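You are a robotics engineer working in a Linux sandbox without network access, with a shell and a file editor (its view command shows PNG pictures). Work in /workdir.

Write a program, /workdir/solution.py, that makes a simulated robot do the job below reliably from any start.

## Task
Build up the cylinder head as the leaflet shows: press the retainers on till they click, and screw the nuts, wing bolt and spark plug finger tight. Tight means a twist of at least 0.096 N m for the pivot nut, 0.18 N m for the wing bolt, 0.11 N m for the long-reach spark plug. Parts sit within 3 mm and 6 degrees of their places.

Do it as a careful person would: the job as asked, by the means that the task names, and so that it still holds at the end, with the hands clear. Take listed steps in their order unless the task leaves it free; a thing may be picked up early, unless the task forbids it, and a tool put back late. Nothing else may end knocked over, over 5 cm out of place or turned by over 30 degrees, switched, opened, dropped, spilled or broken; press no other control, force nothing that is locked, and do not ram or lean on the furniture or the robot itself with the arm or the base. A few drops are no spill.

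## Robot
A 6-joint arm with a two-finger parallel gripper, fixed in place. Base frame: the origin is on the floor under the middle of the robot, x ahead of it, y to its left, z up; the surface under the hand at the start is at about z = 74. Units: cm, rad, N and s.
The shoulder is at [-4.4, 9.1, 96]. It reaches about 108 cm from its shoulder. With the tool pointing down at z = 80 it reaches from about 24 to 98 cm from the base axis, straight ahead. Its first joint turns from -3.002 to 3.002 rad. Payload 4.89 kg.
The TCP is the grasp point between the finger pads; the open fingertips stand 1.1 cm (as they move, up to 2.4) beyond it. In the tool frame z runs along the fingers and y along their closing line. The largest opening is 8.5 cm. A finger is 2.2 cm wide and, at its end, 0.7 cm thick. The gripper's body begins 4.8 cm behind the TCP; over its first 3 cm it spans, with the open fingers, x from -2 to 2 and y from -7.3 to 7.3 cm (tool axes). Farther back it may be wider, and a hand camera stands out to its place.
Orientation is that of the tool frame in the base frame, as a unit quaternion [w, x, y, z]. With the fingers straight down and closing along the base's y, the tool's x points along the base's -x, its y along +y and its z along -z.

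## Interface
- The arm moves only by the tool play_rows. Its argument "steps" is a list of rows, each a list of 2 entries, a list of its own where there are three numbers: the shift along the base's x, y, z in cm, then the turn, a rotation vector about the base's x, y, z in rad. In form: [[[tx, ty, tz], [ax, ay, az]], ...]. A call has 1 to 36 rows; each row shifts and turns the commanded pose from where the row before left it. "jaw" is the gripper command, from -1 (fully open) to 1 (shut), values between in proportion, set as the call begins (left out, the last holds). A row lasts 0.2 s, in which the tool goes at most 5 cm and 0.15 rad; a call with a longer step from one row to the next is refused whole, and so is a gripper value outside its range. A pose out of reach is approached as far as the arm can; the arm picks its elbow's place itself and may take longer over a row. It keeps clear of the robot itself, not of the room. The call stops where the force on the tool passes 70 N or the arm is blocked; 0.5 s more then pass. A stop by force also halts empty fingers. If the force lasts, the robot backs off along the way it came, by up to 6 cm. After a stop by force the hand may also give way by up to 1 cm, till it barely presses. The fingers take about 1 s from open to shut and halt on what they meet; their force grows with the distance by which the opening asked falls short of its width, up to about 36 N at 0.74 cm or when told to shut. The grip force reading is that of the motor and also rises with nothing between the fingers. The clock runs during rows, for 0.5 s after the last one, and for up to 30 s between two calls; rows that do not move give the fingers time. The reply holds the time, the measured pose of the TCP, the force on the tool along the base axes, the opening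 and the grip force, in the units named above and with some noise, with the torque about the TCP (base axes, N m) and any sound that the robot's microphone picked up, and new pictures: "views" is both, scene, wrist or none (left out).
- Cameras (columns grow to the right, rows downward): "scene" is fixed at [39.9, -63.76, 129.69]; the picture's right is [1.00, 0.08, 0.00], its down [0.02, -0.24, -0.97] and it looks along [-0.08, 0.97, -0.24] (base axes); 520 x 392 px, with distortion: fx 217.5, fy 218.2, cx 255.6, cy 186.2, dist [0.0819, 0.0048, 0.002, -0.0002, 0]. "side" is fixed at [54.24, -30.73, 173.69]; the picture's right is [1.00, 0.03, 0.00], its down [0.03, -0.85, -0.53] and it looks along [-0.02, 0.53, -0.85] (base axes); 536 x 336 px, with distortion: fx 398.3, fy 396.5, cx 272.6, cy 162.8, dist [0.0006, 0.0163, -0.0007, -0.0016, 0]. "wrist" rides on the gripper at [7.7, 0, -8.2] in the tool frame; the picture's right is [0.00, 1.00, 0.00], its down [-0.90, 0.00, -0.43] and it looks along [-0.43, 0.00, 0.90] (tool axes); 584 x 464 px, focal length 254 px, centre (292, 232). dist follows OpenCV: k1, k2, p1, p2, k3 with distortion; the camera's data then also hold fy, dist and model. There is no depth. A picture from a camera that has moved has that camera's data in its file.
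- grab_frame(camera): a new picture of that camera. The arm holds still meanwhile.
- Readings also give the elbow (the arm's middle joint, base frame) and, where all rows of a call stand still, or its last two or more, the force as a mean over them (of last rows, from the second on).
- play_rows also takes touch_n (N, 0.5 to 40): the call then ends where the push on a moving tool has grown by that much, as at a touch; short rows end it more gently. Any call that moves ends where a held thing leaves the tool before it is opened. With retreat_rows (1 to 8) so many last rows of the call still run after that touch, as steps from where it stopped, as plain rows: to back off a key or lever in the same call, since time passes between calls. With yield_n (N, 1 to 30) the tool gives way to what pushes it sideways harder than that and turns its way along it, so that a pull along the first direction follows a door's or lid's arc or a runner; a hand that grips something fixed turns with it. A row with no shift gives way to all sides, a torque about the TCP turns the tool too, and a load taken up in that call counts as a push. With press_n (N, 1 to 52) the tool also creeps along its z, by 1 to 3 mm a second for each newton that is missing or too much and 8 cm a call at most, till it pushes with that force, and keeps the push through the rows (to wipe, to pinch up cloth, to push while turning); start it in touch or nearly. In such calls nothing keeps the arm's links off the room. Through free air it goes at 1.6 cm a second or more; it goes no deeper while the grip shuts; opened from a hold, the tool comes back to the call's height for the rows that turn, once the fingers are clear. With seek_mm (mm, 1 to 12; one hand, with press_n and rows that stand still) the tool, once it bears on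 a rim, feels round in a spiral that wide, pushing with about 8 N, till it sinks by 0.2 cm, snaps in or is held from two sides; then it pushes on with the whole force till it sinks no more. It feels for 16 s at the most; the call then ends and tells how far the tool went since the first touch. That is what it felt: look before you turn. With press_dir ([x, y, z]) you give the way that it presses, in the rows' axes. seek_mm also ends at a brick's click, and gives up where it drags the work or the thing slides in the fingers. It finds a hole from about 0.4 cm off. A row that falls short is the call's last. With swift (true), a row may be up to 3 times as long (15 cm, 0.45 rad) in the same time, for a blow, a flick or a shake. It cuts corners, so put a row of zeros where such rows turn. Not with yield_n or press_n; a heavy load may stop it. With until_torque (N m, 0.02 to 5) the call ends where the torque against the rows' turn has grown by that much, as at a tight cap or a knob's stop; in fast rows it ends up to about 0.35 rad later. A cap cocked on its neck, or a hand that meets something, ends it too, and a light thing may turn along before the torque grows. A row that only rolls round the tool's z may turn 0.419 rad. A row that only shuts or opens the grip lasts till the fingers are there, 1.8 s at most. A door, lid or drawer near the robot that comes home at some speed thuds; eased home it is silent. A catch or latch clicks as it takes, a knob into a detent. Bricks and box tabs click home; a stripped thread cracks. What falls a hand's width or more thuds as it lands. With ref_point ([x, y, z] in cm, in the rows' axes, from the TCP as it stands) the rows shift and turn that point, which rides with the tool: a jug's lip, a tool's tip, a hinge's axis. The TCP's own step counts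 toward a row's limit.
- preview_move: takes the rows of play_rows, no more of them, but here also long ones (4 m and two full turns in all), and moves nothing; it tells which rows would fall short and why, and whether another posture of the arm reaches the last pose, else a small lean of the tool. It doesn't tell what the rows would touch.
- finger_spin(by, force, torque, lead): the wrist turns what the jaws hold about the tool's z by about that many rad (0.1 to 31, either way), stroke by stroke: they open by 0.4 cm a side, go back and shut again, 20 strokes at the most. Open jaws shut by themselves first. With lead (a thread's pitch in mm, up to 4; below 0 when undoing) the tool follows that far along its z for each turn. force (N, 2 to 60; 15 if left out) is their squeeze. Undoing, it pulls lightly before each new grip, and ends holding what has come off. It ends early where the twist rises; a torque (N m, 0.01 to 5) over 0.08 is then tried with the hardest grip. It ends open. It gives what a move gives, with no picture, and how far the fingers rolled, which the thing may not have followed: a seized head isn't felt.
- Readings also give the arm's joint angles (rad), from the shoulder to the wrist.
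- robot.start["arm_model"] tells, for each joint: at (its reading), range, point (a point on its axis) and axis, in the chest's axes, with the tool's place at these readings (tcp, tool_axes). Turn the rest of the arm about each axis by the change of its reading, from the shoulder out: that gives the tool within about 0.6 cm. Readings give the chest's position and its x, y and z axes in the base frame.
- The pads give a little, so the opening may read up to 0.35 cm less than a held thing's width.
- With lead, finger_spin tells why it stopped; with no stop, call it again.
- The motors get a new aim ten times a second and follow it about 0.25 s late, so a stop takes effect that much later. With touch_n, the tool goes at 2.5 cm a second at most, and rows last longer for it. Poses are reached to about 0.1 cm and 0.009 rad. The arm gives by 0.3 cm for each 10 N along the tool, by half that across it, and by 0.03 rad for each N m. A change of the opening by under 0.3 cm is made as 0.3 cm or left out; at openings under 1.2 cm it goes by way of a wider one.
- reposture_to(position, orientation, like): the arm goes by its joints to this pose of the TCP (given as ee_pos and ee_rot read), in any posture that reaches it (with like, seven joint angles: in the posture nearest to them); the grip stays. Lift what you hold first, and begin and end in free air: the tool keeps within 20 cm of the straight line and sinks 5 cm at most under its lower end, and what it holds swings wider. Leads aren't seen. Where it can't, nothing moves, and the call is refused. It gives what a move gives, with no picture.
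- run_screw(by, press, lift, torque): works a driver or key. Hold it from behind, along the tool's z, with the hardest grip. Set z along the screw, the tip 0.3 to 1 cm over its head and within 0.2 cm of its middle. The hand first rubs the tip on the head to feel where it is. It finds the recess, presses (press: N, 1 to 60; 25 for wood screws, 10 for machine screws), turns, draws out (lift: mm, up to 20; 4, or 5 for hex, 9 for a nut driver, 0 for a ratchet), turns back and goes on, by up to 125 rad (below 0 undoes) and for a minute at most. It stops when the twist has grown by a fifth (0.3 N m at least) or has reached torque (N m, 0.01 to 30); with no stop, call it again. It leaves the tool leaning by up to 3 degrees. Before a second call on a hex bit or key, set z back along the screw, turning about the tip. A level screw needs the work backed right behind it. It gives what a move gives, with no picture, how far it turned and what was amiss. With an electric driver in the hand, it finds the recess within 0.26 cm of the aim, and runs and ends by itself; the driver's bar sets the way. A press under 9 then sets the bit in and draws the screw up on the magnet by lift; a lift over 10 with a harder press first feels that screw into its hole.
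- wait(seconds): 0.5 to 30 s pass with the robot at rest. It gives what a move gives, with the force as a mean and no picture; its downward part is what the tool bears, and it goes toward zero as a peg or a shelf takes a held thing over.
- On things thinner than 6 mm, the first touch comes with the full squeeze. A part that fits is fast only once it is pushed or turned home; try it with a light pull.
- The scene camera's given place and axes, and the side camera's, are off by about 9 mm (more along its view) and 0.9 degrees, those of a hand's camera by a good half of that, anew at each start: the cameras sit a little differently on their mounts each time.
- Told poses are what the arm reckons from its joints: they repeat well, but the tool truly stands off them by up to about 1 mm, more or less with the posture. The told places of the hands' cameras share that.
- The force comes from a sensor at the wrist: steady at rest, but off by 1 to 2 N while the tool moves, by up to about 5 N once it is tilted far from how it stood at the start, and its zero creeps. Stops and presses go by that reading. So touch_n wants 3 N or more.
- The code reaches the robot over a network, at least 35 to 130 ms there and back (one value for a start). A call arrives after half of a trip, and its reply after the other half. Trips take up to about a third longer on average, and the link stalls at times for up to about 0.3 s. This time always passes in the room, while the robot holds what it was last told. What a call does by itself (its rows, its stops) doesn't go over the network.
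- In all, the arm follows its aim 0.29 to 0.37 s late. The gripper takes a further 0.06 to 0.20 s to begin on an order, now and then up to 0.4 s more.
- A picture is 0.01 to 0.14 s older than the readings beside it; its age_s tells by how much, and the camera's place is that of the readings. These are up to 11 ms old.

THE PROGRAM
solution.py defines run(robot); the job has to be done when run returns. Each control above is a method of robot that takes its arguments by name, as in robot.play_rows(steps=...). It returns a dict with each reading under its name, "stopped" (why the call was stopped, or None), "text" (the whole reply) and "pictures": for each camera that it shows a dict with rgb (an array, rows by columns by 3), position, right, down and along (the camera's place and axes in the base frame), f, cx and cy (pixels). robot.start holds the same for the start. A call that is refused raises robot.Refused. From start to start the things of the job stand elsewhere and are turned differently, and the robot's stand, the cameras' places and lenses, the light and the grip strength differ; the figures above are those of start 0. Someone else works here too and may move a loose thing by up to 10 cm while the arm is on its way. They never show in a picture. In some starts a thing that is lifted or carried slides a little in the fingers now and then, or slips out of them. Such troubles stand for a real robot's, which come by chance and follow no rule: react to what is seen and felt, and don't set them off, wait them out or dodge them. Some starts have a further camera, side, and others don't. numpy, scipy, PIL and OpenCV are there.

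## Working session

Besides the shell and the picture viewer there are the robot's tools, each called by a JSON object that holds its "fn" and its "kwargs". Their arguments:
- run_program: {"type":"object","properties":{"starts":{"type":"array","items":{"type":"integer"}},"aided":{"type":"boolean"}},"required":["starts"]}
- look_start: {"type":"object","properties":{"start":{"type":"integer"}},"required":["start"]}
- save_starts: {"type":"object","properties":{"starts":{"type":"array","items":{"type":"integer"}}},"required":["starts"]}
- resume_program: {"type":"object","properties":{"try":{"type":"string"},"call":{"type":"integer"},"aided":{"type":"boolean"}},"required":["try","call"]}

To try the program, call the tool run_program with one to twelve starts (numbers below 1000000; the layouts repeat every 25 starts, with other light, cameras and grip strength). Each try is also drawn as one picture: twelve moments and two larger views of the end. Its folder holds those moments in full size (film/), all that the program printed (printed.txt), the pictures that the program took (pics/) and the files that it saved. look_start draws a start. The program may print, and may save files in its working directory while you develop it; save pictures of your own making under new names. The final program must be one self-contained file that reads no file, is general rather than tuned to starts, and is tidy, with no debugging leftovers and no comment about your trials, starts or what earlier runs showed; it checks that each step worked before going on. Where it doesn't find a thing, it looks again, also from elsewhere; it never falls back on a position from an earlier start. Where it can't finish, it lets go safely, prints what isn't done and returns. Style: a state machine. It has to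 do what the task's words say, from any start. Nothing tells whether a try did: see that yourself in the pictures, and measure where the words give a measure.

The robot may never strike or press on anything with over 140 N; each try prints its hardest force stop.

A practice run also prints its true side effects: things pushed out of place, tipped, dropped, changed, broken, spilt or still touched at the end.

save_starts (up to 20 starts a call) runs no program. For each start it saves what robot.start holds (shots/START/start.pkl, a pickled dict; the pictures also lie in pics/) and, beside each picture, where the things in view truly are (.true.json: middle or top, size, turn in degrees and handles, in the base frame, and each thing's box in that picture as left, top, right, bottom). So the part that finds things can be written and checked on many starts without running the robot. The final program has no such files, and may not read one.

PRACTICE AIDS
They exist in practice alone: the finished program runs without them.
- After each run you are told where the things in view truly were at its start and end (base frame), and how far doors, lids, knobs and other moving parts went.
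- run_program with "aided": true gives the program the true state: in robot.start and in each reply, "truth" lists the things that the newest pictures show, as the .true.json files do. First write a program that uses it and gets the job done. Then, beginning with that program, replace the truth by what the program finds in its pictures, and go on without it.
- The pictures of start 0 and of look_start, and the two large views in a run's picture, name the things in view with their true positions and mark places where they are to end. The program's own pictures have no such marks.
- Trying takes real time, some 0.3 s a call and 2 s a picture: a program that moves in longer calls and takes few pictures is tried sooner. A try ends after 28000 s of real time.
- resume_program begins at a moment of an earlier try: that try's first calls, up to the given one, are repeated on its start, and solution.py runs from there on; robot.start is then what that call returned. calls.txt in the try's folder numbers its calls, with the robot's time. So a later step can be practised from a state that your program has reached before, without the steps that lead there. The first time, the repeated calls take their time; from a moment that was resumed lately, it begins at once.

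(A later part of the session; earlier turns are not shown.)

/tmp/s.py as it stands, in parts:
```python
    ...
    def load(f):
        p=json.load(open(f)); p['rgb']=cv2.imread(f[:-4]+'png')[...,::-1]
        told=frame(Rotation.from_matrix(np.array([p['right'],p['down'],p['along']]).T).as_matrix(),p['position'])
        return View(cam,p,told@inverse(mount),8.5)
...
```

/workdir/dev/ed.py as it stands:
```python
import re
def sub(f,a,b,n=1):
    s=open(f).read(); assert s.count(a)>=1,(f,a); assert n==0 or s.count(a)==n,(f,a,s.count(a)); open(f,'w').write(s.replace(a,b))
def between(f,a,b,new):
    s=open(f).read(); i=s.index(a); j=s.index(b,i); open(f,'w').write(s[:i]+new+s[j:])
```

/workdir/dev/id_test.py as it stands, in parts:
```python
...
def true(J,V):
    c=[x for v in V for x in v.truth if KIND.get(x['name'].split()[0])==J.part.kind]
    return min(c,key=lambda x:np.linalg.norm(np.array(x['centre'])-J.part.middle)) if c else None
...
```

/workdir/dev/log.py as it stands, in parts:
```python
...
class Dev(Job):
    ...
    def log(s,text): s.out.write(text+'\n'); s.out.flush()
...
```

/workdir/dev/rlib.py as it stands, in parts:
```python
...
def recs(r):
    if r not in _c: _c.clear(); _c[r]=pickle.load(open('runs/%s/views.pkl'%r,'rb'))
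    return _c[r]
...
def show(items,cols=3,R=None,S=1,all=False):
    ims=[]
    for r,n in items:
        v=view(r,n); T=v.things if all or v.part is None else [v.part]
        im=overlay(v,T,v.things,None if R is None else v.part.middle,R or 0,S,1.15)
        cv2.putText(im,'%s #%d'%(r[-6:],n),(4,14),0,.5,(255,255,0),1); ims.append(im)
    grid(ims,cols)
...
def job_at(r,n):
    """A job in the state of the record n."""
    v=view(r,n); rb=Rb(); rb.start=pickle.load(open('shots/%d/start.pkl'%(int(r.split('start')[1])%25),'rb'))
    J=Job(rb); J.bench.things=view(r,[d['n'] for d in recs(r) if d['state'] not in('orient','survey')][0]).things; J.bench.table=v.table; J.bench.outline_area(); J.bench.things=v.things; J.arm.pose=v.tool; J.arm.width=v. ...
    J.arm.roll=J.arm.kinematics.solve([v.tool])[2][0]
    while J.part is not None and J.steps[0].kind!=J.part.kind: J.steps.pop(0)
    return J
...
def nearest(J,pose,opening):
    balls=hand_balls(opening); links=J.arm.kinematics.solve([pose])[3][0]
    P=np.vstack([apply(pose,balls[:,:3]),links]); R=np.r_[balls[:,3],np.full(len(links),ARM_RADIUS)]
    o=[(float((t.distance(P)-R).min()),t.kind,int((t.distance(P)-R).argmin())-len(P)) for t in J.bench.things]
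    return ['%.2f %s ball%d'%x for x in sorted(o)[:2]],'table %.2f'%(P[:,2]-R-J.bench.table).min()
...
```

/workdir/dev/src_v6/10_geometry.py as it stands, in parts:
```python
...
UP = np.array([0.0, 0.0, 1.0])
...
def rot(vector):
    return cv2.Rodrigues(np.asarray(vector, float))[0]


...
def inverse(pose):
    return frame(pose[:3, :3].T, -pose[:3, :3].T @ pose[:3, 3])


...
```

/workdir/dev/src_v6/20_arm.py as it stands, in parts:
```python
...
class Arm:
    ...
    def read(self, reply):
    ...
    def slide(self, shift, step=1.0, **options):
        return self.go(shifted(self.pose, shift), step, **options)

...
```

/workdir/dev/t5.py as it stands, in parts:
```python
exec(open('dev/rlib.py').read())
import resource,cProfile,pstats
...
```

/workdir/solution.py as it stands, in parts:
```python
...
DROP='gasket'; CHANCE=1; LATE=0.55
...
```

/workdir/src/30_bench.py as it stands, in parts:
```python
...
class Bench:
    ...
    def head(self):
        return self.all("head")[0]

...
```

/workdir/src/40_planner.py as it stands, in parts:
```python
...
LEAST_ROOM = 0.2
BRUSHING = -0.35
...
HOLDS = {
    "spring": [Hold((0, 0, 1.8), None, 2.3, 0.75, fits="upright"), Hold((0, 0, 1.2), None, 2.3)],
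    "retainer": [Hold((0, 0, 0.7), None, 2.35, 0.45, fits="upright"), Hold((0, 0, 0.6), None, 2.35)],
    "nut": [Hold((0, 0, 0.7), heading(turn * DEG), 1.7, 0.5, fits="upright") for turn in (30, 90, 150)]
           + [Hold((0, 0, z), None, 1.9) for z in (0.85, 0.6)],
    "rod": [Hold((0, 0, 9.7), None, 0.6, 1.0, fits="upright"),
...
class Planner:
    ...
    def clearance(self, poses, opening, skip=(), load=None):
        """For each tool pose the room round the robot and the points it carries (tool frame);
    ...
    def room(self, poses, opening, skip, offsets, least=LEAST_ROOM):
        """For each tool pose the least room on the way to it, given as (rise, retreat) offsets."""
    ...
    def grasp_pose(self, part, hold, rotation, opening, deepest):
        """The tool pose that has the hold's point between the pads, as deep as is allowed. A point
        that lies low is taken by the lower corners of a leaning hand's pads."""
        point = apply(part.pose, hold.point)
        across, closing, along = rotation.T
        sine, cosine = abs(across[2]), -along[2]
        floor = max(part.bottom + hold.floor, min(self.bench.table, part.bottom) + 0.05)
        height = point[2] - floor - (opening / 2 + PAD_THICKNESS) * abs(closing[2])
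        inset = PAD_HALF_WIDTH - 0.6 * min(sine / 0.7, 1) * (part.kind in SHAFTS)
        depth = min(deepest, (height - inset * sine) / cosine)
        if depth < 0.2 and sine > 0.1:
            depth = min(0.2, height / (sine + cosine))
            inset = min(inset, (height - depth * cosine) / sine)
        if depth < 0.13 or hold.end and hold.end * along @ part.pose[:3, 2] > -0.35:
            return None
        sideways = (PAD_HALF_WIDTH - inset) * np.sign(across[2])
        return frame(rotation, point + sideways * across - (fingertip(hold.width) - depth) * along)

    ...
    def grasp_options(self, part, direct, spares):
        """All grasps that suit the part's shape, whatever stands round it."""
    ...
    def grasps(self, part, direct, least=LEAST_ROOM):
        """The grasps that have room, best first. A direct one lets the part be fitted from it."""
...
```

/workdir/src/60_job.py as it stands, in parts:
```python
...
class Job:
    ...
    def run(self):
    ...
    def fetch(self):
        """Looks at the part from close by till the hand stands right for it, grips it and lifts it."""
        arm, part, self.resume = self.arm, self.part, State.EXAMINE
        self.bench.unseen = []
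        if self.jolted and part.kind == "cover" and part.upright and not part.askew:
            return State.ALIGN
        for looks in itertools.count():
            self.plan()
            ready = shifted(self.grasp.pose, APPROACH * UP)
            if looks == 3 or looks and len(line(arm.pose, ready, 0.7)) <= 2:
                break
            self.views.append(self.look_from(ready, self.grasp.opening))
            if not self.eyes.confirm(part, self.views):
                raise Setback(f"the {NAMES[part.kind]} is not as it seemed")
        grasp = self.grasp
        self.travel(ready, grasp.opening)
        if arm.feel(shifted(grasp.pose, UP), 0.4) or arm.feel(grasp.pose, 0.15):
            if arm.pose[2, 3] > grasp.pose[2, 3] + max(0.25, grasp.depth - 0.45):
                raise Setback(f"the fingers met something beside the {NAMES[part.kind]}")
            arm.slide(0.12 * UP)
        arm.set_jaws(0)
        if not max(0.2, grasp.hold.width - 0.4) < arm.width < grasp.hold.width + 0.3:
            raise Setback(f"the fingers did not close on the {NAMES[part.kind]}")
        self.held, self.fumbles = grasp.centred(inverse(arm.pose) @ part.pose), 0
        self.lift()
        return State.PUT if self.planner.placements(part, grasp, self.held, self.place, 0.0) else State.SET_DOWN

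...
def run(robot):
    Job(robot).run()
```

{"fn": "run_program", "kwargs": {"starts": [1100,1102,1105,1107,1113,1117,1119,1121], "aided": true}}

```text
start 1100: the program ran to its end; ended at 688 s after 231 calls; force stops 1, the hardest at 70 N; side effects: none; picture: runs/051_start1100/film.png
truly, at the start (base frame, cm): green valve spring middle [75.7, 4.5, 75.2], turned 123.0 degrees; push rod middle [75.0, 29.7, 79.2], turned -45.0 degrees; rocker arm middle [62.8, 48.8, 74.7], turned -51.0 degrees; green valve spring middle [35.9, 28.8, 75.2], turned -144.0 degrees; push rod middle [78.1, 26.5, 79.2], turned -45.0 degrees; rocker arm middle [68.6, 42.4, 74.7], turned 113.0 degrees; cork cover gasket middle [33.3, 50.0, 75.5], turned -46.0 degrees; red rocker cover middle [39.6, 67.1, 78.0], turned 28.0 degrees; spring retainer middle [66.8, 20.0, 74.5], turned -3.0 degrees; pivot nut middle [68.6, 26.3, 74.6], turned 177.0 degrees; spring retainer middle [65.8, 30.2, 74.5], turned -15.0 degrees; pivot nut middle [72.4, 22.2, 74.6], turned -101.0 degrees; wing bolt middle [90.0, 22.8, 74.7], turned 177.0 degrees; long-reach spark plug middle [81.7, 6.2, 75.0], turned -138.0 degrees
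truly, at the end (base frame, cm): green valve spring middle [75.7, 4.5, 75.2], turned 123.0 degrees; push rod middle [75.0, 29.7, 79.2], turned -45.0 degrees; rocker arm middle [62.8, 48.8, 74.7], turned -51.0 degrees; green valve spring middle [35.9, 28.8, 75.2], turned -144.0 degrees; push rod middle [78.1, 26.5, 79.2], turned -45.0 degrees; rocker arm middle [68.6, 42.4, 74.7], turned 113.0 degrees; cork cover gasket middle [53.8, 39.6, 84.1], turned 135.0 degrees; red rocker cover middle [39.6, 67.1, 78.0], turned 28.0 degrees; spring retainer middle [66.8, 20.0, 74.5], turned -3.0 degrees; pivot nut middle [68.6, 26.3, 74.6], turned 177.0 degrees; spring retainer middle [65.8, 30.2, 74.5], turned -15.0 degrees; pivot nut middle [72.4, 22.2, 74.6], turned -101.0 degrees; wing bolt middle [90.0, 22.8, 74.7], turned 177.0 degrees; long-reach spark plug middle [81.7, 6.2, 75.0], turned -138.0 degrees; cylinder head leaflet middle [76.7, 57.1, 87.3], turned -45.0 degrees
left 0 calls 231 cpu 89 rss 354 | ORI n9 head (53.76,39.61,74.03) y45 leaf (18.99,-3.63,0.41) y-0

start 1102: the program ran to its end; ended at 1118 s after 333 calls; force stops 0; side effects: none; picture: runs/051_start1102/film.png
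truly, at the start (base frame, cm): green valve spring middle [79.4, -42.8, 75.2], turned 48.0 degrees; push rod middle [69.0, -27.0, 79.2], turned -90.0 degrees; rocker arm middle [45.3, -17.0, 74.7], turned 118.0 degrees; green valve spring middle [73.1, -4.9, 75.2], turned -130.0 degrees; push rod middle [69.0, -31.5, 79.2], turned -90.0 degrees; rocker arm middle [61.2, -24.1, 74.7], turned 93.0 degrees; cork cover gasket middle [54.0, 16.0, 75.5], turned -90.0 degrees; red rocker cover middle [76.7, 23.7, 78.0], turned 103.0 degrees; spring retainer middle [53.5, -22.0, 74.5], turned 133.0 degrees; pivot nut middle [51.0, -31.7, 74.6], turned -88.0 degrees; spring retainer middle [58.0, -38.1, 74.5], turned -149.0 degrees; pivot nut middle [36.8, -19.2, 74.6], turned 73.0 degrees; wing bolt middle [58.0, -59.2, 74.7], turned -139.0 degrees; long-reach spark plug middle [46.1, -45.9, 75.0], turned -77.0 degrees
truly, at the end (base frame, cm): green valve spring middle [79.4, -42.8, 75.2], turned 48.0 degrees; push rod middle [69.0, -27.0, 79.2], turned -90.0 degrees; rocker arm middle [45.3, -17.0, 74.7], turned 118.0 degrees; green valve spring middle [73.1, -4.9, 75.2], turned -130.0 degrees; push rod middle [69.0, -31.5, 79.2], turned -90.0 degrees; rocker arm middle [61.2, -24.1, 74.7], turned 93.0 degrees; cork cover gasket middle [73.8, -5.0, 75.1], turned 95.0 degrees; red rocker cover middle [76.7, 23.7, 78.0], turned 103.0 degrees; spring retainer middle [53.5, -22.0, 74.5], turned 133.0 degrees; pivot nut middle [51.0, -31.7, 74.6], turned -88.0 degrees; spring retainer middle [58.0, -38.1, 74.5], turned -149.0 degrees; pivot nut middle [36.8, -19.2, 74.6], turned 73.0 degrees; wing bolt middle [58.0, -59.2, 74.7], turned -139.0 degrees; long-reach spark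 plug middle [46.1, -45.9, 75.0], turned -77.0 degrees; cylinder head leaflet middle [88.5, -10.0, 87.3], turned -85.0 degrees
Not done, as the cover gasket is not as it seemed: cover gasket
left 1 calls 333 cpu 167 rss 376 | ORI n7 head (60.92,-4.96,73.58) y0 leaf (17.88,-5.87,0.55) y5

start 1105: the program ran to its end; ended at 827 s after 266 calls; force stops 3, the hardest at 98 N; side effects: none; picture: runs/051_start1105/film.png
truly, at the start (base frame, cm): green valve spring middle [42.7, 34.1, 75.2], turned 114.0 degrees; push rod middle [67.9, 36.8, 79.2], turned -45.0 degrees; rocker arm middle [55.2, 56.4, 74.7], turned 40.0 degrees; green valve spring middle [29.0, 43.4, 75.2], turned 16.0 degrees; push rod middle [71.1, 33.6, 79.2], turned -45.0 degrees; rocker arm middle [63.2, 52.1, 74.7], turned 34.0 degrees; cork cover gasket middle [26.6, 57.3, 75.5], turned -40.0 degrees; red rocker cover middle [29.1, 76.6, 78.0], turned 60.0 degrees; spring retainer middle [67.9, 43.5, 74.5], turned 10.0 degrees; pivot nut middle [69.6, 19.3, 74.6], turned -99.0 degrees; spring retainer middle [52.8, 27.3, 74.5], turned -50.0 degrees; pivot nut middle [61.4, 36.8, 74.6], turned -135.0 degrees; wing bolt middle [73.6, 45.7, 74.7], turned -136.0 degrees; long-reach spark plug middle [66.6, 14.8, 75.0], turned 27.0 degrees
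truly, at the end (base frame, cm): green valve spring middle [42.7, 34.1, 75.2], turned 114.0 degrees; push rod middle [67.9, 36.8, 79.2], turned -45.0 degrees; rocker arm middle [55.2, 56.4, 74.7], turned 40.0 degrees; green valve spring middle [29.0, 43.4, 75.2], turned 16.0 degrees; push rod middle [71.1, 33.6, 79.2], turned -45.0 degrees; rocker arm middle [63.2, 52.1, 74.7], turned 34.0 degrees; cork cover gasket middle [54.5, 57.8, 74.1], turned -142.0 degrees; red rocker cover middle [29.1, 76.6, 78.0], turned 60.0 degrees; spring retainer middle [67.9, 43.5, 74.5], turned 10.0 degrees; pivot nut middle [69.6, 19.3, 74.6], turned -99.0 degrees; spring retainer middle [52.8, 27.3, 74.5], turned -50.0 degrees; pivot nut middle [61.4, 36.8, 74.6], turned -135.0 degrees; wing bolt middle [73.6, 45.7, 74.7], turned -136.0 degrees; long-reach spark plug middle [66.6, 14.8, 75.0], turned 27.0 degrees; cylinder head leaflet middle [69.2, 66.4, 87.3], turned -45.0 degrees
Not done, as the cover gasket cannot be taken where it is: cover gasket
left 1 calls 266 cpu 113 rss 361 | ORI n7 head (46.65,46.61,74.93) y45 leaf (20.45,-2.41,0.15) y-0

start 1107: the program ran to its end; ended at 829 s after 277 calls; force stops 0; side effects: none; picture: runs/051_start1107/film.png
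truly, at the start (base frame, cm): green valve spring middle [60.2, 37.8, 75.2], turned -6.0 degrees; push rod middle [75.0, 43.8, 79.2], turned -45.0 degrees; rocker arm middle [60.8, 63.6, 74.7], turned 72.0 degrees; green valve spring middle [64.7, 42.4, 75.2], turned -140.0 degrees; push rod middle [78.1, 40.7, 79.2], turned -45.0 degrees; rocker arm middle [72.5, 27.8, 74.7], turned -108.0 degrees; cork cover gasket middle [33.8, 63.9, 75.5], turned -41.0 degrees; red rocker cover middle [47.6, 71.6, 78.0], turned 169.0 degrees; spring retainer middle [45.3, 45.5, 74.5], turned 33.0 degrees; pivot nut middle [76.9, 54.7, 74.6], turned 174.0 degrees; spring retainer middle [70.5, 53.7, 74.5], turned -131.0 degrees; pivot nut middle [50.8, 41.2, 74.6], turned -9.0 degrees; wing bolt middle [53.7, 19.7, 74.7], turned -136.0 degrees; long-reach spark plug middle [55.9, 25.8, 75.0], turned 59.0 degrees
truly, at the end (base frame, cm): green valve spring middle [60.2, 37.8, 75.2], turned -6.0 degrees; push rod middle [75.0, 43.8, 79.2], turned -45.0 degrees; rocker arm middle [60.8, 63.6, 74.7], turned 72.0 degrees; green valve spring middle [64.7, 42.4, 75.2], turned -140.0 degrees; push rod middle [78.1, 40.7, 79.2], turned -45.0 degrees; rocker arm middle [72.5, 27.8, 74.7], turned -108.0 degrees; cork cover gasket middle [59.0, 54.1, 83.5], turned 158.0 degrees; red rocker cover middle [47.6, 71.6, 78.0], turned 169.0 degrees; spring retainer middle [45.3, 45.5, 74.5], turned 33.0 degrees; pivot nut middle [76.9, 54.7, 74.6], turned 174.0 degrees; spring retainer middle [70.5, 53.7, 74.5], turned -131.0 degrees; pivot nut middle [50.8, 41.2, 74.6], turned -9.0 degrees; wing bolt middle [53.7, 19.7, 74.7], turned -136.0 degrees; long-reach spark plug middle [55.9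, 25.8, 75.0], turned 59.0 degrees; cylinder head leaflet middle [76.3, 73.4, 87.3], turned -45.0 degrees
Not done, as the cover gasket cannot be taken where it is: cover gasket
left 1 calls 277 cpu 164 rss 358 | ORI n13 head (53.75,53.69,73.39) y45 leaf (20.19,-2.02,0.56) y-0

start 1113: the program ran to its end; ended at 810 s after 273 calls; force stops 0; side effects: none; picture: runs/051_start1113/film.png
truly, at the start (base frame, cm): green valve spring middle [73.9, 16.1, 75.2], turned 147.0 degrees; push rod middle [82.0, 29.7, 79.2], turned -45.0 degrees; rocker arm middle [61.7, 56.6, 74.7], turned 26.0 degrees; green valve spring middle [53.8, 18.7, 75.2], turned -151.0 degrees; push rod middle [85.2, 26.5, 79.2], turned -45.0 degrees; rocker arm middle [60.2, 12.8, 74.7], turned 12.0 degrees; cork cover gasket middle [41.0, 49.5, 75.5], turned -45.0 degrees; red rocker cover middle [47.2, 28.4, 78.0], turned -99.0 degrees; spring retainer middle [86.2, -0.6, 74.5], turned -100.0 degrees; pivot nut middle [91.6, 27.0, 74.6], turned 146.0 degrees; spring retainer middle [79.0, 5.0, 74.5], turned -25.0 degrees; pivot nut middle [85.7, 10.1, 74.6], turned -144.0 degrees; wing bolt middle [80.1, 39.2, 74.7], turned 1.0 degrees; long-reach spark plug middle [61.2, 22.8, 75.0], turned -172.0 degrees
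truly, at the end (base frame, cm): green valve spring middle [73.9, 16.1, 75.2], turned 147.0 degrees; push rod middle [82.0, 29.7, 79.2], turned -45.0 degrees; rocker arm middle [61.7, 56.6, 74.7], turned 26.0 degrees; green valve spring middle [53.8, 18.7, 75.2], turned -151.0 degrees; push rod middle [85.2, 26.5, 79.2], turned -45.0 degrees; rocker arm middle [60.2, 12.8, 74.7], turned 12.0 degrees; cork cover gasket middle [56.7, 41.3, 82.3], turned 138.0 degrees; red rocker cover middle [47.2, 28.4, 78.0], turned -99.0 degrees; spring retainer middle [86.2, -0.6, 74.5], turned -100.0 degrees; pivot nut middle [91.6, 27.0, 74.6], turned 146.0 degrees; spring retainer middle [79.0, 5.0, 74.5], turned -25.0 degrees; pivot nut middle [85.7, 10.1, 74.6], turned -144.0 degrees; wing bolt middle [80.1, 39.2, 74.7], turned 1.0 degrees; long-reach spark plug middle [61.2, 22.8, 75.0], turned -172.0 degrees; cylinder head leaflet middle [83.3, 59.3, 87.3], turned -45.0 degrees
Not done, as the cover gasket cannot be taken where it is: cover gasket
left 1 calls 273 cpu 137 rss 359 | ORI n9 head (60.82,39.57,74.98) y45 leaf (20.28,-1.80,0.41) y-0

start 1117: the program ran to its end; ended at 516 s after 171 calls; force stops 0; side effects: none; picture: runs/051_start1117/film.png
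truly, at the start (base frame, cm): green valve spring middle [52.3, 21.5, 75.2], turned 33.0 degrees; push rod middle [71.4, 40.3, 79.2], turned -45.0 degrees; rocker arm middle [46.4, 63.0, 74.7], turned -102.0 degrees; green valve spring middle [59.7, 29.1, 75.2], turned 81.0 degrees; push rod middle [74.6, 37.1, 79.2], turned -45.0 degrees; rocker arm middle [47.7, 26.2, 74.7], turned 132.0 degrees; cork cover gasket middle [30.9, 59.6, 75.5], turned -49.0 degrees; red rocker cover middle [49.0, 75.5, 78.0], turned -56.0 degrees; spring retainer middle [36.8, 18.7, 74.5], turned 16.0 degrees; pivot nut middle [63.4, 52.0, 74.6], turned 177.0 degrees; spring retainer middle [65.9, 36.6, 74.5], turned 68.0 degrees; pivot nut middle [42.7, 40.2, 74.6], turned 16.0 degrees; wing bolt middle [72.1, 21.7, 74.7], turned 70.0 degrees; long-reach spark plug middle [66.1, 40.5, 75.0], turned -131.0 degrees
truly, at the end (base frame, cm): green valve spring middle [52.3, 21.5, 75.2], turned 33.0 degrees; push rod middle [71.4, 40.3, 79.2], turned -45.0 degrees; rocker arm middle [46.4, 63.0, 74.7], turned -102.0 degrees; green valve spring middle [59.7, 29.1, 75.2], turned 81.0 degrees; push rod middle [74.6, 37.1, 79.2], turned -45.0 degrees; rocker arm middle [47.7, 26.2, 74.7], turned 132.0 degrees; cork cover gasket middle [50.2, 50.3, 84.1], turned 135.0 degrees; red rocker cover middle [49.0, 75.5, 78.0], turned -56.0 degrees; spring retainer middle [36.8, 18.7, 74.5], turned 16.0 degrees; pivot nut middle [63.4, 52.0, 74.6], turned 177.0 degrees; spring retainer middle [65.9, 36.6, 74.5], turned 68.0 degrees; pivot nut middle [42.7, 40.2, 74.6], turned 16.0 degrees; wing bolt middle [72.1, 21.7, 74.7], turned 70.0 degrees; long-reach spark plug middle [66.1, 40.5,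 75.0], turned -131.0 degrees; cylinder head leaflet middle [78.8, 57.5, 87.3], turned -47.0 degrees
left 0 calls 171 cpu 80 rss 353 | ORI n7 head (50.21,50.22,73.78) y45 leaf (15.70,-14.57,0.65) y-2

start 1119: the program ran to its end; ended at 1120 s after 337 calls; force stops 0; side effects: none; picture: runs/051_start1119/film.png
truly, at the start (base frame, cm): green valve spring middle [68.6, -0.1, 75.2], turned -51.0 degrees; push rod middle [82.0, 29.7, 79.2], turned -45.0 degrees; rocker arm middle [48.1, 33.0, 74.7], turned -29.0 degrees; green valve spring middle [95.7, 23.9, 75.2], turned -167.0 degrees; push rod middle [85.2, 26.5, 79.2], turned -45.0 degrees; rocker arm middle [76.4, 21.5, 74.7], turned -154.0 degrees; cork cover gasket middle [40.7, 50.4, 75.5], turned -42.0 degrees; red rocker cover middle [53.7, 60.3, 78.0], turned -115.0 degrees; spring retainer middle [82.8, 9.8, 74.5], turned 120.0 degrees; pivot nut middle [91.4, 29.2, 74.6], turned -15.0 degrees; spring retainer middle [81.0, 17.0, 74.5], turned -59.0 degrees; pivot nut middle [68.9, 52.1, 74.6], turned 24.0 degrees; wing bolt middle [58.5, 10.8, 74.7], turned 42.0 degrees; long-reach spark plug middle [88.8, 14.0, 75.0], turned -130.0 degrees
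truly, at the end (base frame, cm): green valve spring middle [68.6, -0.1, 75.2], turned -51.0 degrees; push rod middle [82.0, 29.7, 79.2], turned -45.0 degrees; rocker arm middle [48.1, 33.0, 74.7], turned -29.0 degrees; green valve spring middle [95.7, 23.9, 75.2], turned -167.0 degrees; push rod middle [85.2, 26.5, 79.2], turned -45.0 degrees; rocker arm middle [76.4, 21.5, 74.7], turned -154.0 degrees; cork cover gasket middle [68.1, 51.5, 74.1], turned -139.0 degrees; red rocker cover middle [53.7, 60.3, 78.0], turned -115.0 degrees; spring retainer middle [82.8, 9.8, 74.5], turned 120.0 degrees; pivot nut middle [91.4, 29.2, 74.6], turned -15.0 degrees; spring retainer middle [81.0, 17.0, 74.5], turned -59.0 degrees; pivot nut middle [68.9, 52.1, 74.6], turned 24.0 degrees; wing bolt middle [58.5, 10.8, 74.7], turned 42.0 degrees; long-reach spark plug middle [88.8, 14.0, 75.0], turned -130.0 degrees; cylinder head leaflet middle [83.6, 58.5, 87.3], turned -45.0 degrees
Not done, as the fingers met something beside the cover gasket: cover gasket
left 1 calls 337 cpu 159 rss 367 | ORI n7 head (60.88,39.60,74.34) y45 leaf (19.87,-2.69,0.45) y0

start 1121: the program ran to its end; ended at 676 s after 226 calls; force stops 1, the hardest at 70 N; side effects: none; picture: runs/051_start1121/film.png
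truly, at the start (base frame, cm): green valve spring middle [71.0, 23.2, 75.2], turned -28.0 degrees; push rod middle [71.4, 33.2, 79.2], turned -45.0 degrees; rocker arm middle [61.8, 30.0, 74.7], turned -122.0 degrees; green valve spring middle [62.8, 10.7, 75.2], turned 59.0 degrees; push rod middle [74.6, 30.1, 79.2], turned -45.0 degrees; rocker arm middle [75.2, 13.7, 74.7], turned 72.0 degrees; cork cover gasket middle [31.4, 52.8, 75.5], turned -44.0 degrees; red rocker cover middle [47.0, 70.9, 78.0], turned -169.0 degrees; spring retainer middle [68.1, 36.1, 74.5], turned -105.0 degrees; pivot nut middle [94.0, 28.7, 74.6], turned -90.0 degrees; spring retainer middle [69.0, 4.7, 74.5], turned -174.0 degrees; pivot nut middle [56.7, 24.2, 74.6], turned -105.0 degrees; wing bolt middle [47.7, 18.0, 74.7], turned -74.0 degrees; long-reach spark plug middle [54.3, 27.3, 75.0], turned 89.0 degrees
truly, at the end (base frame, cm): green valve spring middle [71.0, 23.2, 75.2], turned -28.0 degrees; push rod middle [71.4, 33.2, 79.2], turned -45.0 degrees; rocker arm middle [61.8, 30.0, 74.7], turned -122.0 degrees; green valve spring middle [62.8, 10.7, 75.2], turned 59.0 degrees; push rod middle [74.6, 30.1, 79.2], turned -45.0 degrees; rocker arm middle [75.2, 13.7, 74.7], turned 72.0 degrees; cork cover gasket middle [50.2, 43.1, 84.1], turned -45.0 degrees; red rocker cover middle [47.0, 70.9, 78.0], turned -169.0 degrees; spring retainer middle [68.1, 36.1, 74.5], turned -105.0 degrees; pivot nut middle [94.0, 28.7, 74.6], turned -90.0 degrees; spring retainer middle [69.0, 4.7, 74.5], turned -174.0 degrees; pivot nut middle [56.7, 24.2, 74.6], turned -105.0 degrees; wing bolt middle [47.7, 18.0, 74.7], turned -74.0 degrees; long-reach spark plug middle [54.3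, 27.3, 75.0], turned 89.0 degrees; cylinder head leaflet middle [73.1, 51.4, 87.3], turned -46.0 degrees
left 0 calls 226 cpu 92 rss 354 | ORI n7 head (50.14,43.07,74.29) y45 leaf (12.40,-10.12,0.52) y-1
```

```bash
cd /workdir; cat > dev/st.sh <<'EOF'
#!/bin/bash
# st.sh run... : short story without repeats
for r in "$@"; do echo "--- $r"; awk '/^(DROP|NOTE)/{on=1} on&&/^(DROP|NOTE|STOCK|PLAN|INS |GIVEUP|INSP|CONF .* False|ASKEW|IDENT|Traceback|.*Error)/{print} /^INSP/{on=0}' /workdir/runs/*$r/log.txt | grep -v "heard: thud\|NOTE search" | sed 's/ cpu [0-9.]*//; s/ open [0-9.]*//; s/ MISSING//; s/ rot(.*//; s/ calls//; s/\(\.[0-9]\)[0-9]/\1/g; s/the //g; s/cover gasket\|gasket//g; s/err (-\?0.[01],-\?0.[01],-\?0.[01])//; s/NOTE //; s/  */ /g' | awk '{k=$0; gsub(/[-0-9.#]/,"",k); if(c[k]++<2) print}' | cut -c1-${W:-90} | tr '\n' '|' | sed 's/|DROP/\nDROP/g'; echo; done
EOF
chmod +x dev/st.sh; dev/st.sh 051_start1100 051_start1102 051_start1105 051_start1107 051_start1113 051_start1119 051_start1121
```

```text
--- 051_start1100
DROP 30/40 from (8.2,-3.8,18.9) lands [('(8.0,-6.2,6.0)', 53)]|put(): dropped|ASKEW 0.6 tilt 129/53|IDENT #127 0.6 askew tilt 51/53|PLAN -> table hold 0 tilt 12 cost 1.8|PLAN -> table hold 0 tilt 12 cost 1.8|INS table 4 d(-0.0,-0.0,-0.0)|IDENT #151 0.8 tilt 0/0|PLAN -> seat hold 0 tilt 0 cost 0.1|PLAN -> seat hold 0 tilt 0 cost 0.1|fetch(): fingers did not close on |IDENT #167 0.8 tilt 0/0|fetch(): fingers did not close on |INS table 4 d(0.0,0.0,-0.6)|INS seat 4 d(0.0,-0.0,0.0)|INSP like 0.7 off(0.0,-0.0,-0.0)|
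--- 051_start1102
DROP 31/37 from (2.5,-1.2,18.8) lands [('(12.8,-0.0,1.2)', 171)]|put(): dropped|ASKEW none|STOCK 0.6 (59.2,-11.3,74.0) []|IDENT #123 0.9 err (-14.5,-6.4,-1.0) tilt 0/171|fetch(): cannot be taken where it is|IDENT #133 0.9 err (-14.5,-6.4,-1.0) tilt 0/171|fetch(): cannot be taken where it is|PLAN -> table hold 11 tilt 54 cost 12.3|PLAN -> table hold 11 tilt 54 cost 12.3|fetch(): fingers met something beside |fetch(): fingers met something beside |CONF False like 0.0 moved(0.0,0.0,-0.0) err (-14.0,-6.4,-0.7) tilt 0/171|fetch(): is not as it seemed|CONF False like 0.0 moved(0.0,0.0,0.0) err (-14.1,-6.3,-0.7) tilt 0/171|fetch(): is not as it seemed|GIVEUP is not as it seemed|
--- 051_start1105
DROP 24/41 from (14.0,-1.2,12.9) lands [('(13.4,2.3,0.2)', 0)]|put(): dropped|ASKEW none|STOCK 0.2 (45.1,49.5,74.0) []|IDENT #128 0.4 err (-10.6,-9.4,-0.0) tilt 0/0|fetch(): cannot be taken where it is|IDENT #138 0.4 err (-10.2,-10.7,0.1) tilt 0/0|fetch(): cannot be taken where it is|PLAN -> table hold 7 tilt 58 cost 12.3|fetch(): arm was stopped on its way|PLAN -> table hold 7 tilt 58 cost 15.3|fetch(): arm was stopped on its way|GIVEUP cannot be taken where it is|
--- 051_start1107
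DROP 37/41 from (0.0,0.0,18.8) lands [('(4.0,-3.4,9.5)', 47)]|put(): dropped|INSP like 0.0 off(0.0,0.0,-0.3)|ASKEW 0.7 tilt 47/47|IDENT #144 0.7 askew tilt 47/47|fetch(): cannot be taken where it is|IDENT #154 0.7 askew tilt 47/47|fetch(): cannot be taken where it is|GIVEUP cannot be taken where it is|
--- 051_start1113
DROP 31/36 from (0.0,1.1,18.9) lands [('(-1.6,4.1,8.4)', 56)]|put(): dropped|INSP like 0.0 off(0.0,-0.0,-0.2)|ASKEW 0.7 tilt 125/56|IDENT #140 0.7 askew tilt 56/56|fetch(): cannot be taken where it is|IDENT #150 0.7 askew tilt 56/56|fetch(): cannot be taken where it is|GIVEUP cannot be taken where it is|
--- 051_start1119
DROP 24/41 from (14.1,-1.2,12.8) lands [('(13.5,3.3,0.1)', 0)]|put(): dropped|ASKEW none|STOCK 0.4 (64.5,34.1,74.1) []|IDENT #123 0.8 err (-3.0,-17.8,-0.0) tilt 0/0|fetch(): cannot be taken where it is|IDENT #133 0.5 err (-3.2,-17.5,0.4) tilt 0/0|PLAN -> table hold 9 tilt 58 cost 12.7|PLAN -> table hold 11 tilt 54 cost 12.8|fetch(): fingers met something beside |fetch(): fingers met something beside |GIVEUP fingers met something beside |
--- 051_start1121
DROP 29/40 from (-11.4,-1.9,17.1) lands [('(-15.3,-0.7,0.2)', 0)]|put(): dropped|ASKEW 0.8 tilt 0/0|IDENT #124 0.8 tilt 0/0|PLAN -> seat hold 0 tilt 0 cost 0.1|PLAN -> seat hold 0 tilt 0 cost 0.1|INS seat 4 d(0.0,0.0,-0.1)|INSP like 0.0 off(-0.0,0.0,-0.3)|ASKEW 0.8 tilt 0/0|IDENT #185 0.8 tilt 0/0|fetch(): fingers did not close on |INS seat 4 d(0.0,-0.0,-0.0)|INSP like 0.7 off(-0.0,-0.0,0.0)|
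```

```bash
cd /workdir; for r in 1100 1121; do grep -B7 "did not close" runs/051_start$r/log.txt | head -8 | grep -v CONF | cut -c1-140; done; for r in 1100 1121 1105; do echo $r; grep -B2 "force on the tool p\|force on the.*70\|stopped in row.*force" runs/051_start$r/log.txt | grep -v touch_n | grep -B1 "stopped" | cut -c1-150 | head -6; done
```

```text
    #153 t476 n1 {'views': 'wrist'} p(43.10,20.39,81.44) w2.32 f(-0.16,0.08,-0.22) tq-0.01 r0.97  
PLAN gasket -> seat hold 0 tilt 0 open 2.3 cost 0.1 cpu 0.0
    #154 t478 n5 {'jaw': 0.45882352941176474} p(43.15,20.55,81.42) w2.32 f(-0.60,-0.40,-0.50) tq0.00 r0.97  
    #155 t481 n10 {'touch_n': 4.0} p(43.03,20.48,77.44) w2.32 f(-0.20,-0.30,-0.30) tq0.00 r0.97  
    #156 t483 n7 {'touch_n': 4.0} p(43.14,20.44,76.47) w2.32 f(-0.40,0.00,-0.60) tq0.00 r0.98  
    #157 t484 n1 {'jaw': 1.0} p(43.11,20.42,76.65) w0.00 f(-1.13,-0.07,1.51) tq-0.03 r0.98 stopped in row 1: the force on the tool passe 
NOTE fetch(gasket): the fingers did not close on the cover gasket
    #187 t569 n1 {'views': 'wrist'} p(38.29,26.54,81.48) w2.33 f(-0.10,-0.06,0.20) tq0.01 r0.63  
PLAN gasket -> seat hold 0 tilt 0 open 2.3 cost 0.1 cpu 0.0
    #188 t572 n6 {'jaw': 0.45882352941176474} p(38.39,26.49,81.46) w2.33 f(-0.10,0.00,0.00) tq0.01 r0.63  
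    #189 t575 n10 {'touch_n': 4.0} p(38.27,26.58,77.47) w2.33 f(0.40,-0.20,0.40) tq0.00 r0.64  
    #190 t577 n7 {'touch_n': 4.0} p(38.40,26.63,76.50) w2.33 f(0.20,0.20,0.10) tq0.02 r0.63  
    #191 t578 n1 {'jaw': 1.0} p(38.41,26.63,76.68) w0.00 f(-0.40,-0.11,3.71) tq0.00 r0.63  
NOTE fetch(gasket): the fingers did not close on the cover gasket
1100
--
    #157 t484 n1 {'jaw': 1.0} p(43.11,20.42,76.65) w0.00 f(-1.13,-0.07,1.51) tq-0.03 r0.98 stopped in row 1: the force on the tool passe 
1121
--
    #130 t406 n1 {'jaw': 1.0} p(38.46,26.83,76.67) w0.63 f(-1.08,-0.24,3.07) tq0.00 r0.63 stopped in row 1: the force on the tool passe 
1105
    #149 t469 n36 {'jaw': 0.7058823529411764} p(39.70,46.39,94.13) w1.33 f(0.10,0.60,2.30) tq-0.05 r-0.01  
    #150 t474 n21 {'jaw': 0.7058823529411764} p(37.37,46.41,85.58) w1.29 f(-0.50,-0.80,4.90) tq-0.08 r-1.03 stopped in row 21: the force on the tool p
--
    #161 t514 n36 {'jaw': 0.7058823529411764} p(39.79,46.42,94.10) w1.19 f(0.40,0.30,1.90) tq-0.04 r-0.02  
    #162 t519 n21 {'jaw': 0.7058823529411764} p(37.40,46.38,85.60) w1.19 f(-1.30,1.10,4.00) tq-0.10 r-1.03 stopped in row 21: the force on the tool pa
--
```

```bash
cd /workdir; for f in runs/*/log.txt; do awk -v r=$f '/^TABLE/{t=$4} /^== /{on=($2=="fetch"&&$4=="gasket")} on&&/^PLAN/{p=$6" tilt "$8" open "$10} on&&/touch_n.: 4/{split($0,a," p\\("); split(a[2],b,"[,)]"); z=b[3]; st=($0~/stopped/)} on&&/jaw.: 1.0/{ if(z<77.3) {split($0,a," p\\("); print substr(r,6,13),"table",t,"hold",p,"z",z,"touched",st,"->",substr(a[2],13,70)}}' $f; done | cut -c1-150 | tail -30
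```

```text
040_start614/ table 74.01 hold 0 tilt 0 open 2.3 z 76.50 touched 0 -> 76.51) w0.64 f(0.29,0.46,1.00) tq0.00 r2.05  
042_start809/ table 74.02 hold 0 tilt 0 open 2.3 z 76.48 touched 0 -> 76.48) w0.64 f(-0.25,-0.20,-0.32) tq0.01 r-1.72  
051_start1100 table 73.96 hold 0 tilt 0 open 2.3 z 76.47 touched 0 -> 76.65) w0.00 f(-1.13,-0.07,1.51) tq-0.03 r0.98 stopped in row 1: the f
051_start1100 table 73.96 hold 0 tilt 0 open 2.3 z 76.51 touched 0 -> 76.66) w0.00 f(-1.21,-0.55,2.74) tq-0.03 r-2.16  
051_start1100 table 73.96 hold 0 tilt 12 open 2.3 z 76.61 touched 0 -> 76.61) w0.64 f(-0.47,-0.33,0.46) tq0.00 r1.07  
051_start1100 table 73.96 hold 0 tilt 0 open 2.3 z 76.45 touched 0 -> 76.44) w0.64 f(-0.69,-0.09,-0.22) tq0.02 r-2.74  
051_start1117 table 73.98 hold 1 tilt 0 open 2.3 z 76.50 touched 0 -> 76.50) w0.64 f(-0.02,-0.04,0.96) tq0.00 r1.31  
051_start1121 table 73.98 hold 0 tilt 0 open 2.3 z 76.50 touched 0 -> 76.67) w0.63 f(-1.08,-0.24,3.07) tq0.00 r0.63 stopped in row 1: the fo
051_start1121 table 73.98 hold 0 tilt 0 open 2.3 z 76.50 touched 0 -> 76.68) w0.00 f(-0.40,-0.11,3.71) tq0.00 r0.63  
051_start1121 table 73.98 hold 0 tilt 0 open 2.3 z 76.45 touched 0 -> 76.46) w0.63 f(0.38,0.13,0.37) tq0.02 r-2.51  
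```

```bash
cd /workdir; for f in runs/04[4-9]*/log.txt runs/05*/log.txt; do awk -v r=$f '/^== /{on=($2=="fetch"); k=$4} on&&/^    #/{split($0,a," p\\("); cur=substr(a[2],13,36); if(prev&&$0!~/jaw/&&$3=="n1"){print substr(r,6,13),k,prev," -> ",cur}; prev=($0~/touch_n.: 4/&&$0~/stopped/)?cur:""}' $f; done | tail -12; python - <<'EOF'
import json,glob
for t in json.load(open(glob.glob('/workdir/shots/0/pics/*side*.true.json')[0])) if 0 else []: pass
f=glob.glob('/workdir/shots/0/**/*.true.json',recursive=True)[0]
d=json.load(open(f)); d=d if isinstance(d,list) else d.get('things',d)
print([t for t in d if 'gasket' in t['name']])
EOF
```

```text
[{'name': 'cork cover gasket', 'centre': [33.3, 50.0, 75.5], 'size': [11.5, 10.7, 0.3], 'yaw': -46.0, 'tilt': 0, 'foot_top_z': [75.4, 75.7], 'box': [245, 120, 330, 206]}]
```

```bash
cd /workdir; grep -h -A2 "touch_n': 4.0.*stopped" runs/050_start1069/log.txt | head -6 | cut -c1-120; for f in runs/0[3-5]*/log.txt; do awk '/^== /{on=($2=="fetch"); k=$4} on&&/^    #/{if(prev&&$0!~/jaw/&&$3=="n1"){print k,substr(prev,5,100); print substr($0,5,100)}; prev=($0~/touch_n.: 4/&&$0~/stopped/)?$0:""}' $f; done | tail -6
```

```text
    #59 t192 n36 {'touch_n': 4.0} p(53.83,24.06,76.48) w1.01 f(0.50,-0.10,0.60) tq0.02 r-0.20 stopped in row 31: the for
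    #60 t194 n5  p(53.79,24.05,81.50) w1.01 f(-0.10,-0.40,0.10) tq0.00 r-0.20  
    #61 t196 n7 {'jaw': 0.7647058823529411} p(66.55,16.96,83.79) w1.01 f(-0.40,-0.50,0.00) tq0.01 r-0.19  
--
    #63 t203 n30 {'touch_n': 4.0} p(66.51,16.97,76.47) w1.01 f(0.20,-0.70,0.70) tq0.06 r-0.20 stopped in row 10: the for
    #64 t205 n5  p(66.55,16.96,81.51) w1.01 f(-0.10,-0.70,-0.50) tq0.01 r-0.20  
bolt #538 t1116 n7 {'touch_n': 4.0} p(72.59,46.80,76.98) w1.36 f(-0.40,-0.40,-1.80) tq0.06 r-1.77 stopped
#539 t1117 n1  p(72.60,46.85,77.10) w1.36 f(-0.50,-0.10,-1.70) tq0.04 r-1.77  
gasket #970 t2600 n7 {'touch_n': 4.0} p(55.55,8.74,77.74) w2.32 f(0.70,0.70,-0.40) tq0.02 r-1.23 stopped in
#971 t2601 n1  p(55.53,8.74,77.86) w2.32 f(0.90,0.80,-0.70) tq0.02 r-1.23  
```

```bash
cd /workdir; sed -n '127,131p' runs/051_start1121/calls.txt | cut -c1-150; grep "#12[89] \|#13[01] " runs/051_start1121/log.txt | cut -c1-120
cat > solution.py <<'EOF'
import numpy as np
def run(robot):
    Z=[[0,0,0],[0,0,0]]; r=robot.start
    def call(rows,**o):
        nonlocal r
        r=robot.play_rows(steps=rows,**o); return r
    def toz(z):
        d=z-r['ee_pos'][2]; call([[[0,0,d/3],[0,0,0]]]*3+[Z]*2)
    J=lambda w:1-2*w/8.5
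    call([[[0,0,.5],[0,0,0]]],jaw=J(2.3)); call([[[0,0,-.1],[0,0,0]]]*12,touch_n=4); z0=r['ee_pos'][2]; print('touch',z0,r['stopped'] is not None)
    for mode in ('shut','0.4','two'):
        out=[]
        for dz in (0,.03,.06,.09,.12,.15,.18,.06,.09,.03):
            toz(z0+dz); z=r['ee_pos'][2]; st=False
            for w in {'shut':[0],'0.4':[0.45],'two':[1.25,0]}[mode]:
                call([Z],jaw=J(w)); st|=bool(r['stopped'])
            call([Z]); a=(z-z0,r['width'],r['ee_pos'][2]-z,r['wrist_force'][2],'S' if st else '')
            out.append('%.2f:w%.2f up%.2f f%.0f%s'%a)
            call([Z],jaw=J(2.3)); call([Z])
        print(mode,' | '.join(out))
EOF
```

```text
127 399.4 s play_rows
128 402.2 s play_rows
129 404.4 s play_rows
130 405.6 s play_rows
131 406.6 s play_rows
    #128 t402 n10 {'touch_n': 4.0} p(38.48,26.85,77.49) w2.33 f(-0.20,0.20,0.90) tq0.01 r0.62  
    #129 t404 n7 {'touch_n': 4.0} p(38.44,26.80,76.50) w2.33 f(-0.30,0.10,0.40) tq-0.01 r0.63  
    #130 t406 n1 {'jaw': 1.0} p(38.46,26.83,76.67) w0.63 f(-1.08,-0.24,3.07) tq0.00 r0.63 stopped in row 1: the force on
    #131 t407 n1  p(38.46,26.84,76.67) w0.63 f(-0.86,0.85,5.72) tq-0.02 r0.63  
```

{"fn": "resume_program", "kwargs": {"try": "051_start1121", "call": 129, "aided": true}}

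```text
start 1121: the program ran to its end; ended at 634 s after 162 calls; force stops 0; side effects: none; picture: runs/052_start1121/film.png
truly, at the start (base frame, cm): green valve spring middle [71.0, 23.2, 75.2], turned -28.0 degrees; push rod middle [71.4, 33.2, 79.2], turned -45.0 degrees; rocker arm middle [61.8, 30.0, 74.7], turned -122.0 degrees; green valve spring middle [62.8, 10.7, 75.2], turned 59.0 degrees; push rod middle [74.6, 30.1, 79.2], turned -45.0 degrees; rocker arm middle [75.2, 13.7, 74.7], turned 72.0 degrees; cork cover gasket middle [31.4, 52.8, 75.5], turned -44.0 degrees; red rocker cover middle [47.0, 70.9, 78.0], turned -169.0 degrees; spring retainer middle [68.1, 36.1, 74.5], turned -105.0 degrees; pivot nut middle [94.0, 28.7, 74.6], turned -90.0 degrees; spring retainer middle [69.0, 4.7, 74.5], turned -174.0 degrees; pivot nut middle [56.7, 24.2, 74.6], turned -105.0 degrees; wing bolt middle [47.7, 18.0, 74.7], turned -74.0 degrees; long-reach spark plug middle [54.3, 27.3, 75.0], turned 89.0 degrees
truly, at the end (base frame, cm): green valve spring middle [71.0, 23.2, 75.2], turned -28.0 degrees; push rod middle [71.4, 33.2, 79.2], turned -45.0 degrees; rocker arm middle [61.8, 30.0, 74.7], turned -122.0 degrees; green valve spring middle [62.8, 10.7, 75.2], turned 59.0 degrees; push rod middle [74.6, 30.1, 79.2], turned -45.0 degrees; rocker arm middle [75.2, 13.7, 74.7], turned 72.0 degrees; cork cover gasket middle [39.8, 31.6, 74.1], turned 165.0 degrees; red rocker cover middle [47.0, 70.9, 78.0], turned -169.0 degrees; spring retainer middle [68.1, 36.1, 74.5], turned -105.0 degrees; pivot nut middle [94.0, 28.7, 74.6], turned -90.0 degrees; spring retainer middle [69.0, 4.7, 74.5], turned -174.0 degrees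; pivot nut middle [56.7, 24.2, 74.6], turned -105.0 degrees; wing bolt middle [47.7, 18.0, 74.7], turned -74.0 degrees; long-reach spark plug middle [54.3, 27.3, 75.0], turned 89.0 degrees; cylinder head leaflet middle [73.1, 51.4, 87.3], turned -46.0 degrees
touch 76.42 True
shut 0.00:w0.63 up0.02 f1 | 0.02:w0.63 up0.02 f0 | 0.04:w0.63 up0.00 f0 | 0.04:w0.63 up0.00 f0 | 0.12:w0.00 up0.12 f3 | 0.14:w0.00 up0.10 f3 | 0.15:w0.00 up0.10 f4 | 0.03:w0.63 up0.01 f0 | 0.16:w0.00 up0.07 f4 | 0.05:w0.63 up0.01 f1
0.4 -0.03:w0.63 up0.02 f0 | -0.01:w0.63 up0.00 f0 | -0.01:w0.00 up0.27 f6 | -0.03:w0.63 up0.02 f3 | -0.02:w0.63 up0.02 f0 | 0.13:w0.00 up0.11 f4 | 0.15:w0.00 up0.11 f2 | 0.05:w0.63 up0.01 f0 | 0.06:w0.00 up0.18 f6 | -0.02:w0.63 up0.03 f3
two -0.01:w0.63 up0.02 f6 | -0.02:w0.63 up0.03 f3 | -0.02:w0.63 up0.02 f0 | 0.00:w0.00 up0.26 f5 | 0.00:w0.63 up0.02 f4 | 0.11:w0.00 up0.15 f5 | -0.01:w0.63 up0.02 f-0 | 0.02:w0.63 up0.00 f0 | 0.02:w0.63 up0.04 f0 | 0.06:w0.63 up0.01 f0
```

```bash
cd /workdir; cat > /tmp/e8.py <<'EOF'
exec(open('dev/ed.py').read())
P='src/40_planner.py'; J='src/60_job.py'
sub(P,'floor = max(part.bottom + hold.floor, min(self.bench.table, part.bottom) + 0.05)','floor = max(part.bottom + hold.floor, self.bench.table + min(hold.floor, 0.05))')
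sub(J,'''            arm.slide(0.12 * UP)
''','''            if part.kind != "gasket":
                arm.slide(0.12 * UP)
''')
sub(J,'''        """Looks at the part from close by till the hand stands right for it, grips it and lifts it."""''','''        """Looks at the part from close by till the hand stands right for it, grips it and lifts it.
        The fingertips stay on the ground for the gasket, which is so thin that they would ride over it."""''')
EOF
python /tmp/e8.py
cat > /tmp/v.py <<'EOF'
exec(open('dev/rlib.py').read())
items=[]
for r,n0 in (('051_start1107',144),('051_start1113',140)):
    n=[d['n'] for d in recs(r) if d['n']>n0][0]; items+=[(r,n),(r,n+4)]
    J=job_at(r,n); J.part.askew=True; P=J.planner; p=J.part
    print((inverse(J.bench.head.pose)@p.pose)[:3], p.upright,p.on_its_side,p.upside_down)
    O=list(P.grasp_options(p,False,(0.55,))); print('options',len(O))
    ps=[g.pose for g in O]; room=P.clearance(ps,O[0].opening,[p]); 
    for k in np.argsort(-room)[:6]: print(HOLDS['gasket'].index(O[k].hold),'%.2f'%room[k],'heldz %.1f'%(inverse(O[k].pose)@p.pose)[2,2],nearest(J,O[k].pose,O[k].opening)[0],'%.2f'%P.room([O[k].pose],O[k].opening,[p],[(0,0),(1.5,0),(3,0),(5,0)],-9)[0])
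    for least in (LEAST_ROOM,BRUSHING):
        G=P.grasps(p,False,least); print(len(G),[(HOLDS['gasket'].index(g.hold),round(float((inverse(g.pose)@p.pose)[2,2]),1)) for g in G][:12])
show(items,4,110,1)
EOF
python /tmp/v.py
```

```text
[[-0.65  0.31  0.69  3.89]
 [-0.61 -0.75 -0.24 -3.46]
 [ 0.44 -0.58  0.68  9.48]] False True False
options 204
9 1.34 heldz -0.8 ['0.27 gasket ball-106', '1.34 head ball-189'] 1.16
9 1.34 heldz -0.8 ['0.27 gasket ball-184', '1.34 head ball-99'] 1.16
5 0.95 heldz -0.8 ['0.27 gasket ball-188', '0.95 head ball-117'] 0.80
5 0.95 heldz -0.8 ['0.27 gasket ball-102', '0.95 head ball-191'] 0.80
1 0.86 heldz -1.0 ['0.27 gasket ball-108', '0.86 head ball-115'] -99.00
1 0.86 heldz -1.0 ['0.27 gasket ball-182', '0.86 head ball-193'] -99.00
52 [(9, -0.8), (9, -0.8), (1, -0.8), (9, -0.8), (1, -0.9), (1, -0.8), (1, -0.8), (1, -0.9), (5, -0.8), (9, -0.6), (9, -0.8), (1, -0.9)]
66 [(1, -0.8), (9, -0.8), (1, -0.9), (5, -0.8), (1, -0.8), (3, -0.8), (9, -0.8), (1, -0.9), (5, -0.8), (3, -0.8), (11, -0.8), (9, -0.6)]
[[-0.84  0.03 -0.54 -1.62]
 [-0.43 -0.65  0.62  4.09]
 [-0.34  0.76  0.56  8.13]] False True False
options 183
9 0.26 heldz -1.0 ['0.26 head ball-192', '0.29 gasket ball-192'] 0.26
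3 0.23 heldz -1.0 ['0.23 head ball-199', '0.28 gasket ball-200'] 0.23
3 0.23 heldz -1.0 ['0.23 head ball-109', '0.28 gasket ball-110'] 0.23
3 0.21 heldz -0.9 ['0.21 head ball-109', '0.27 gasket ball-190'] 0.21
9 0.20 heldz -1.0 ['0.20 head ball-192', '0.32 gasket ball-192'] 0.20
3 0.19 heldz -0.9 ['0.19 head ball-109', '0.27 gasket ball-190'] 0.19
2 [(9, -1.0), (9, -1.0)]
41 [(0, -0.6), (0, -0.6), (0, -0.7), (0, -0.7), (9, -0.9), (9, -0.9), (9, -1.0), (11, -0.7), (9, -1.0), (11, -0.7), (9, -1.0), (9, -1.0)]
```

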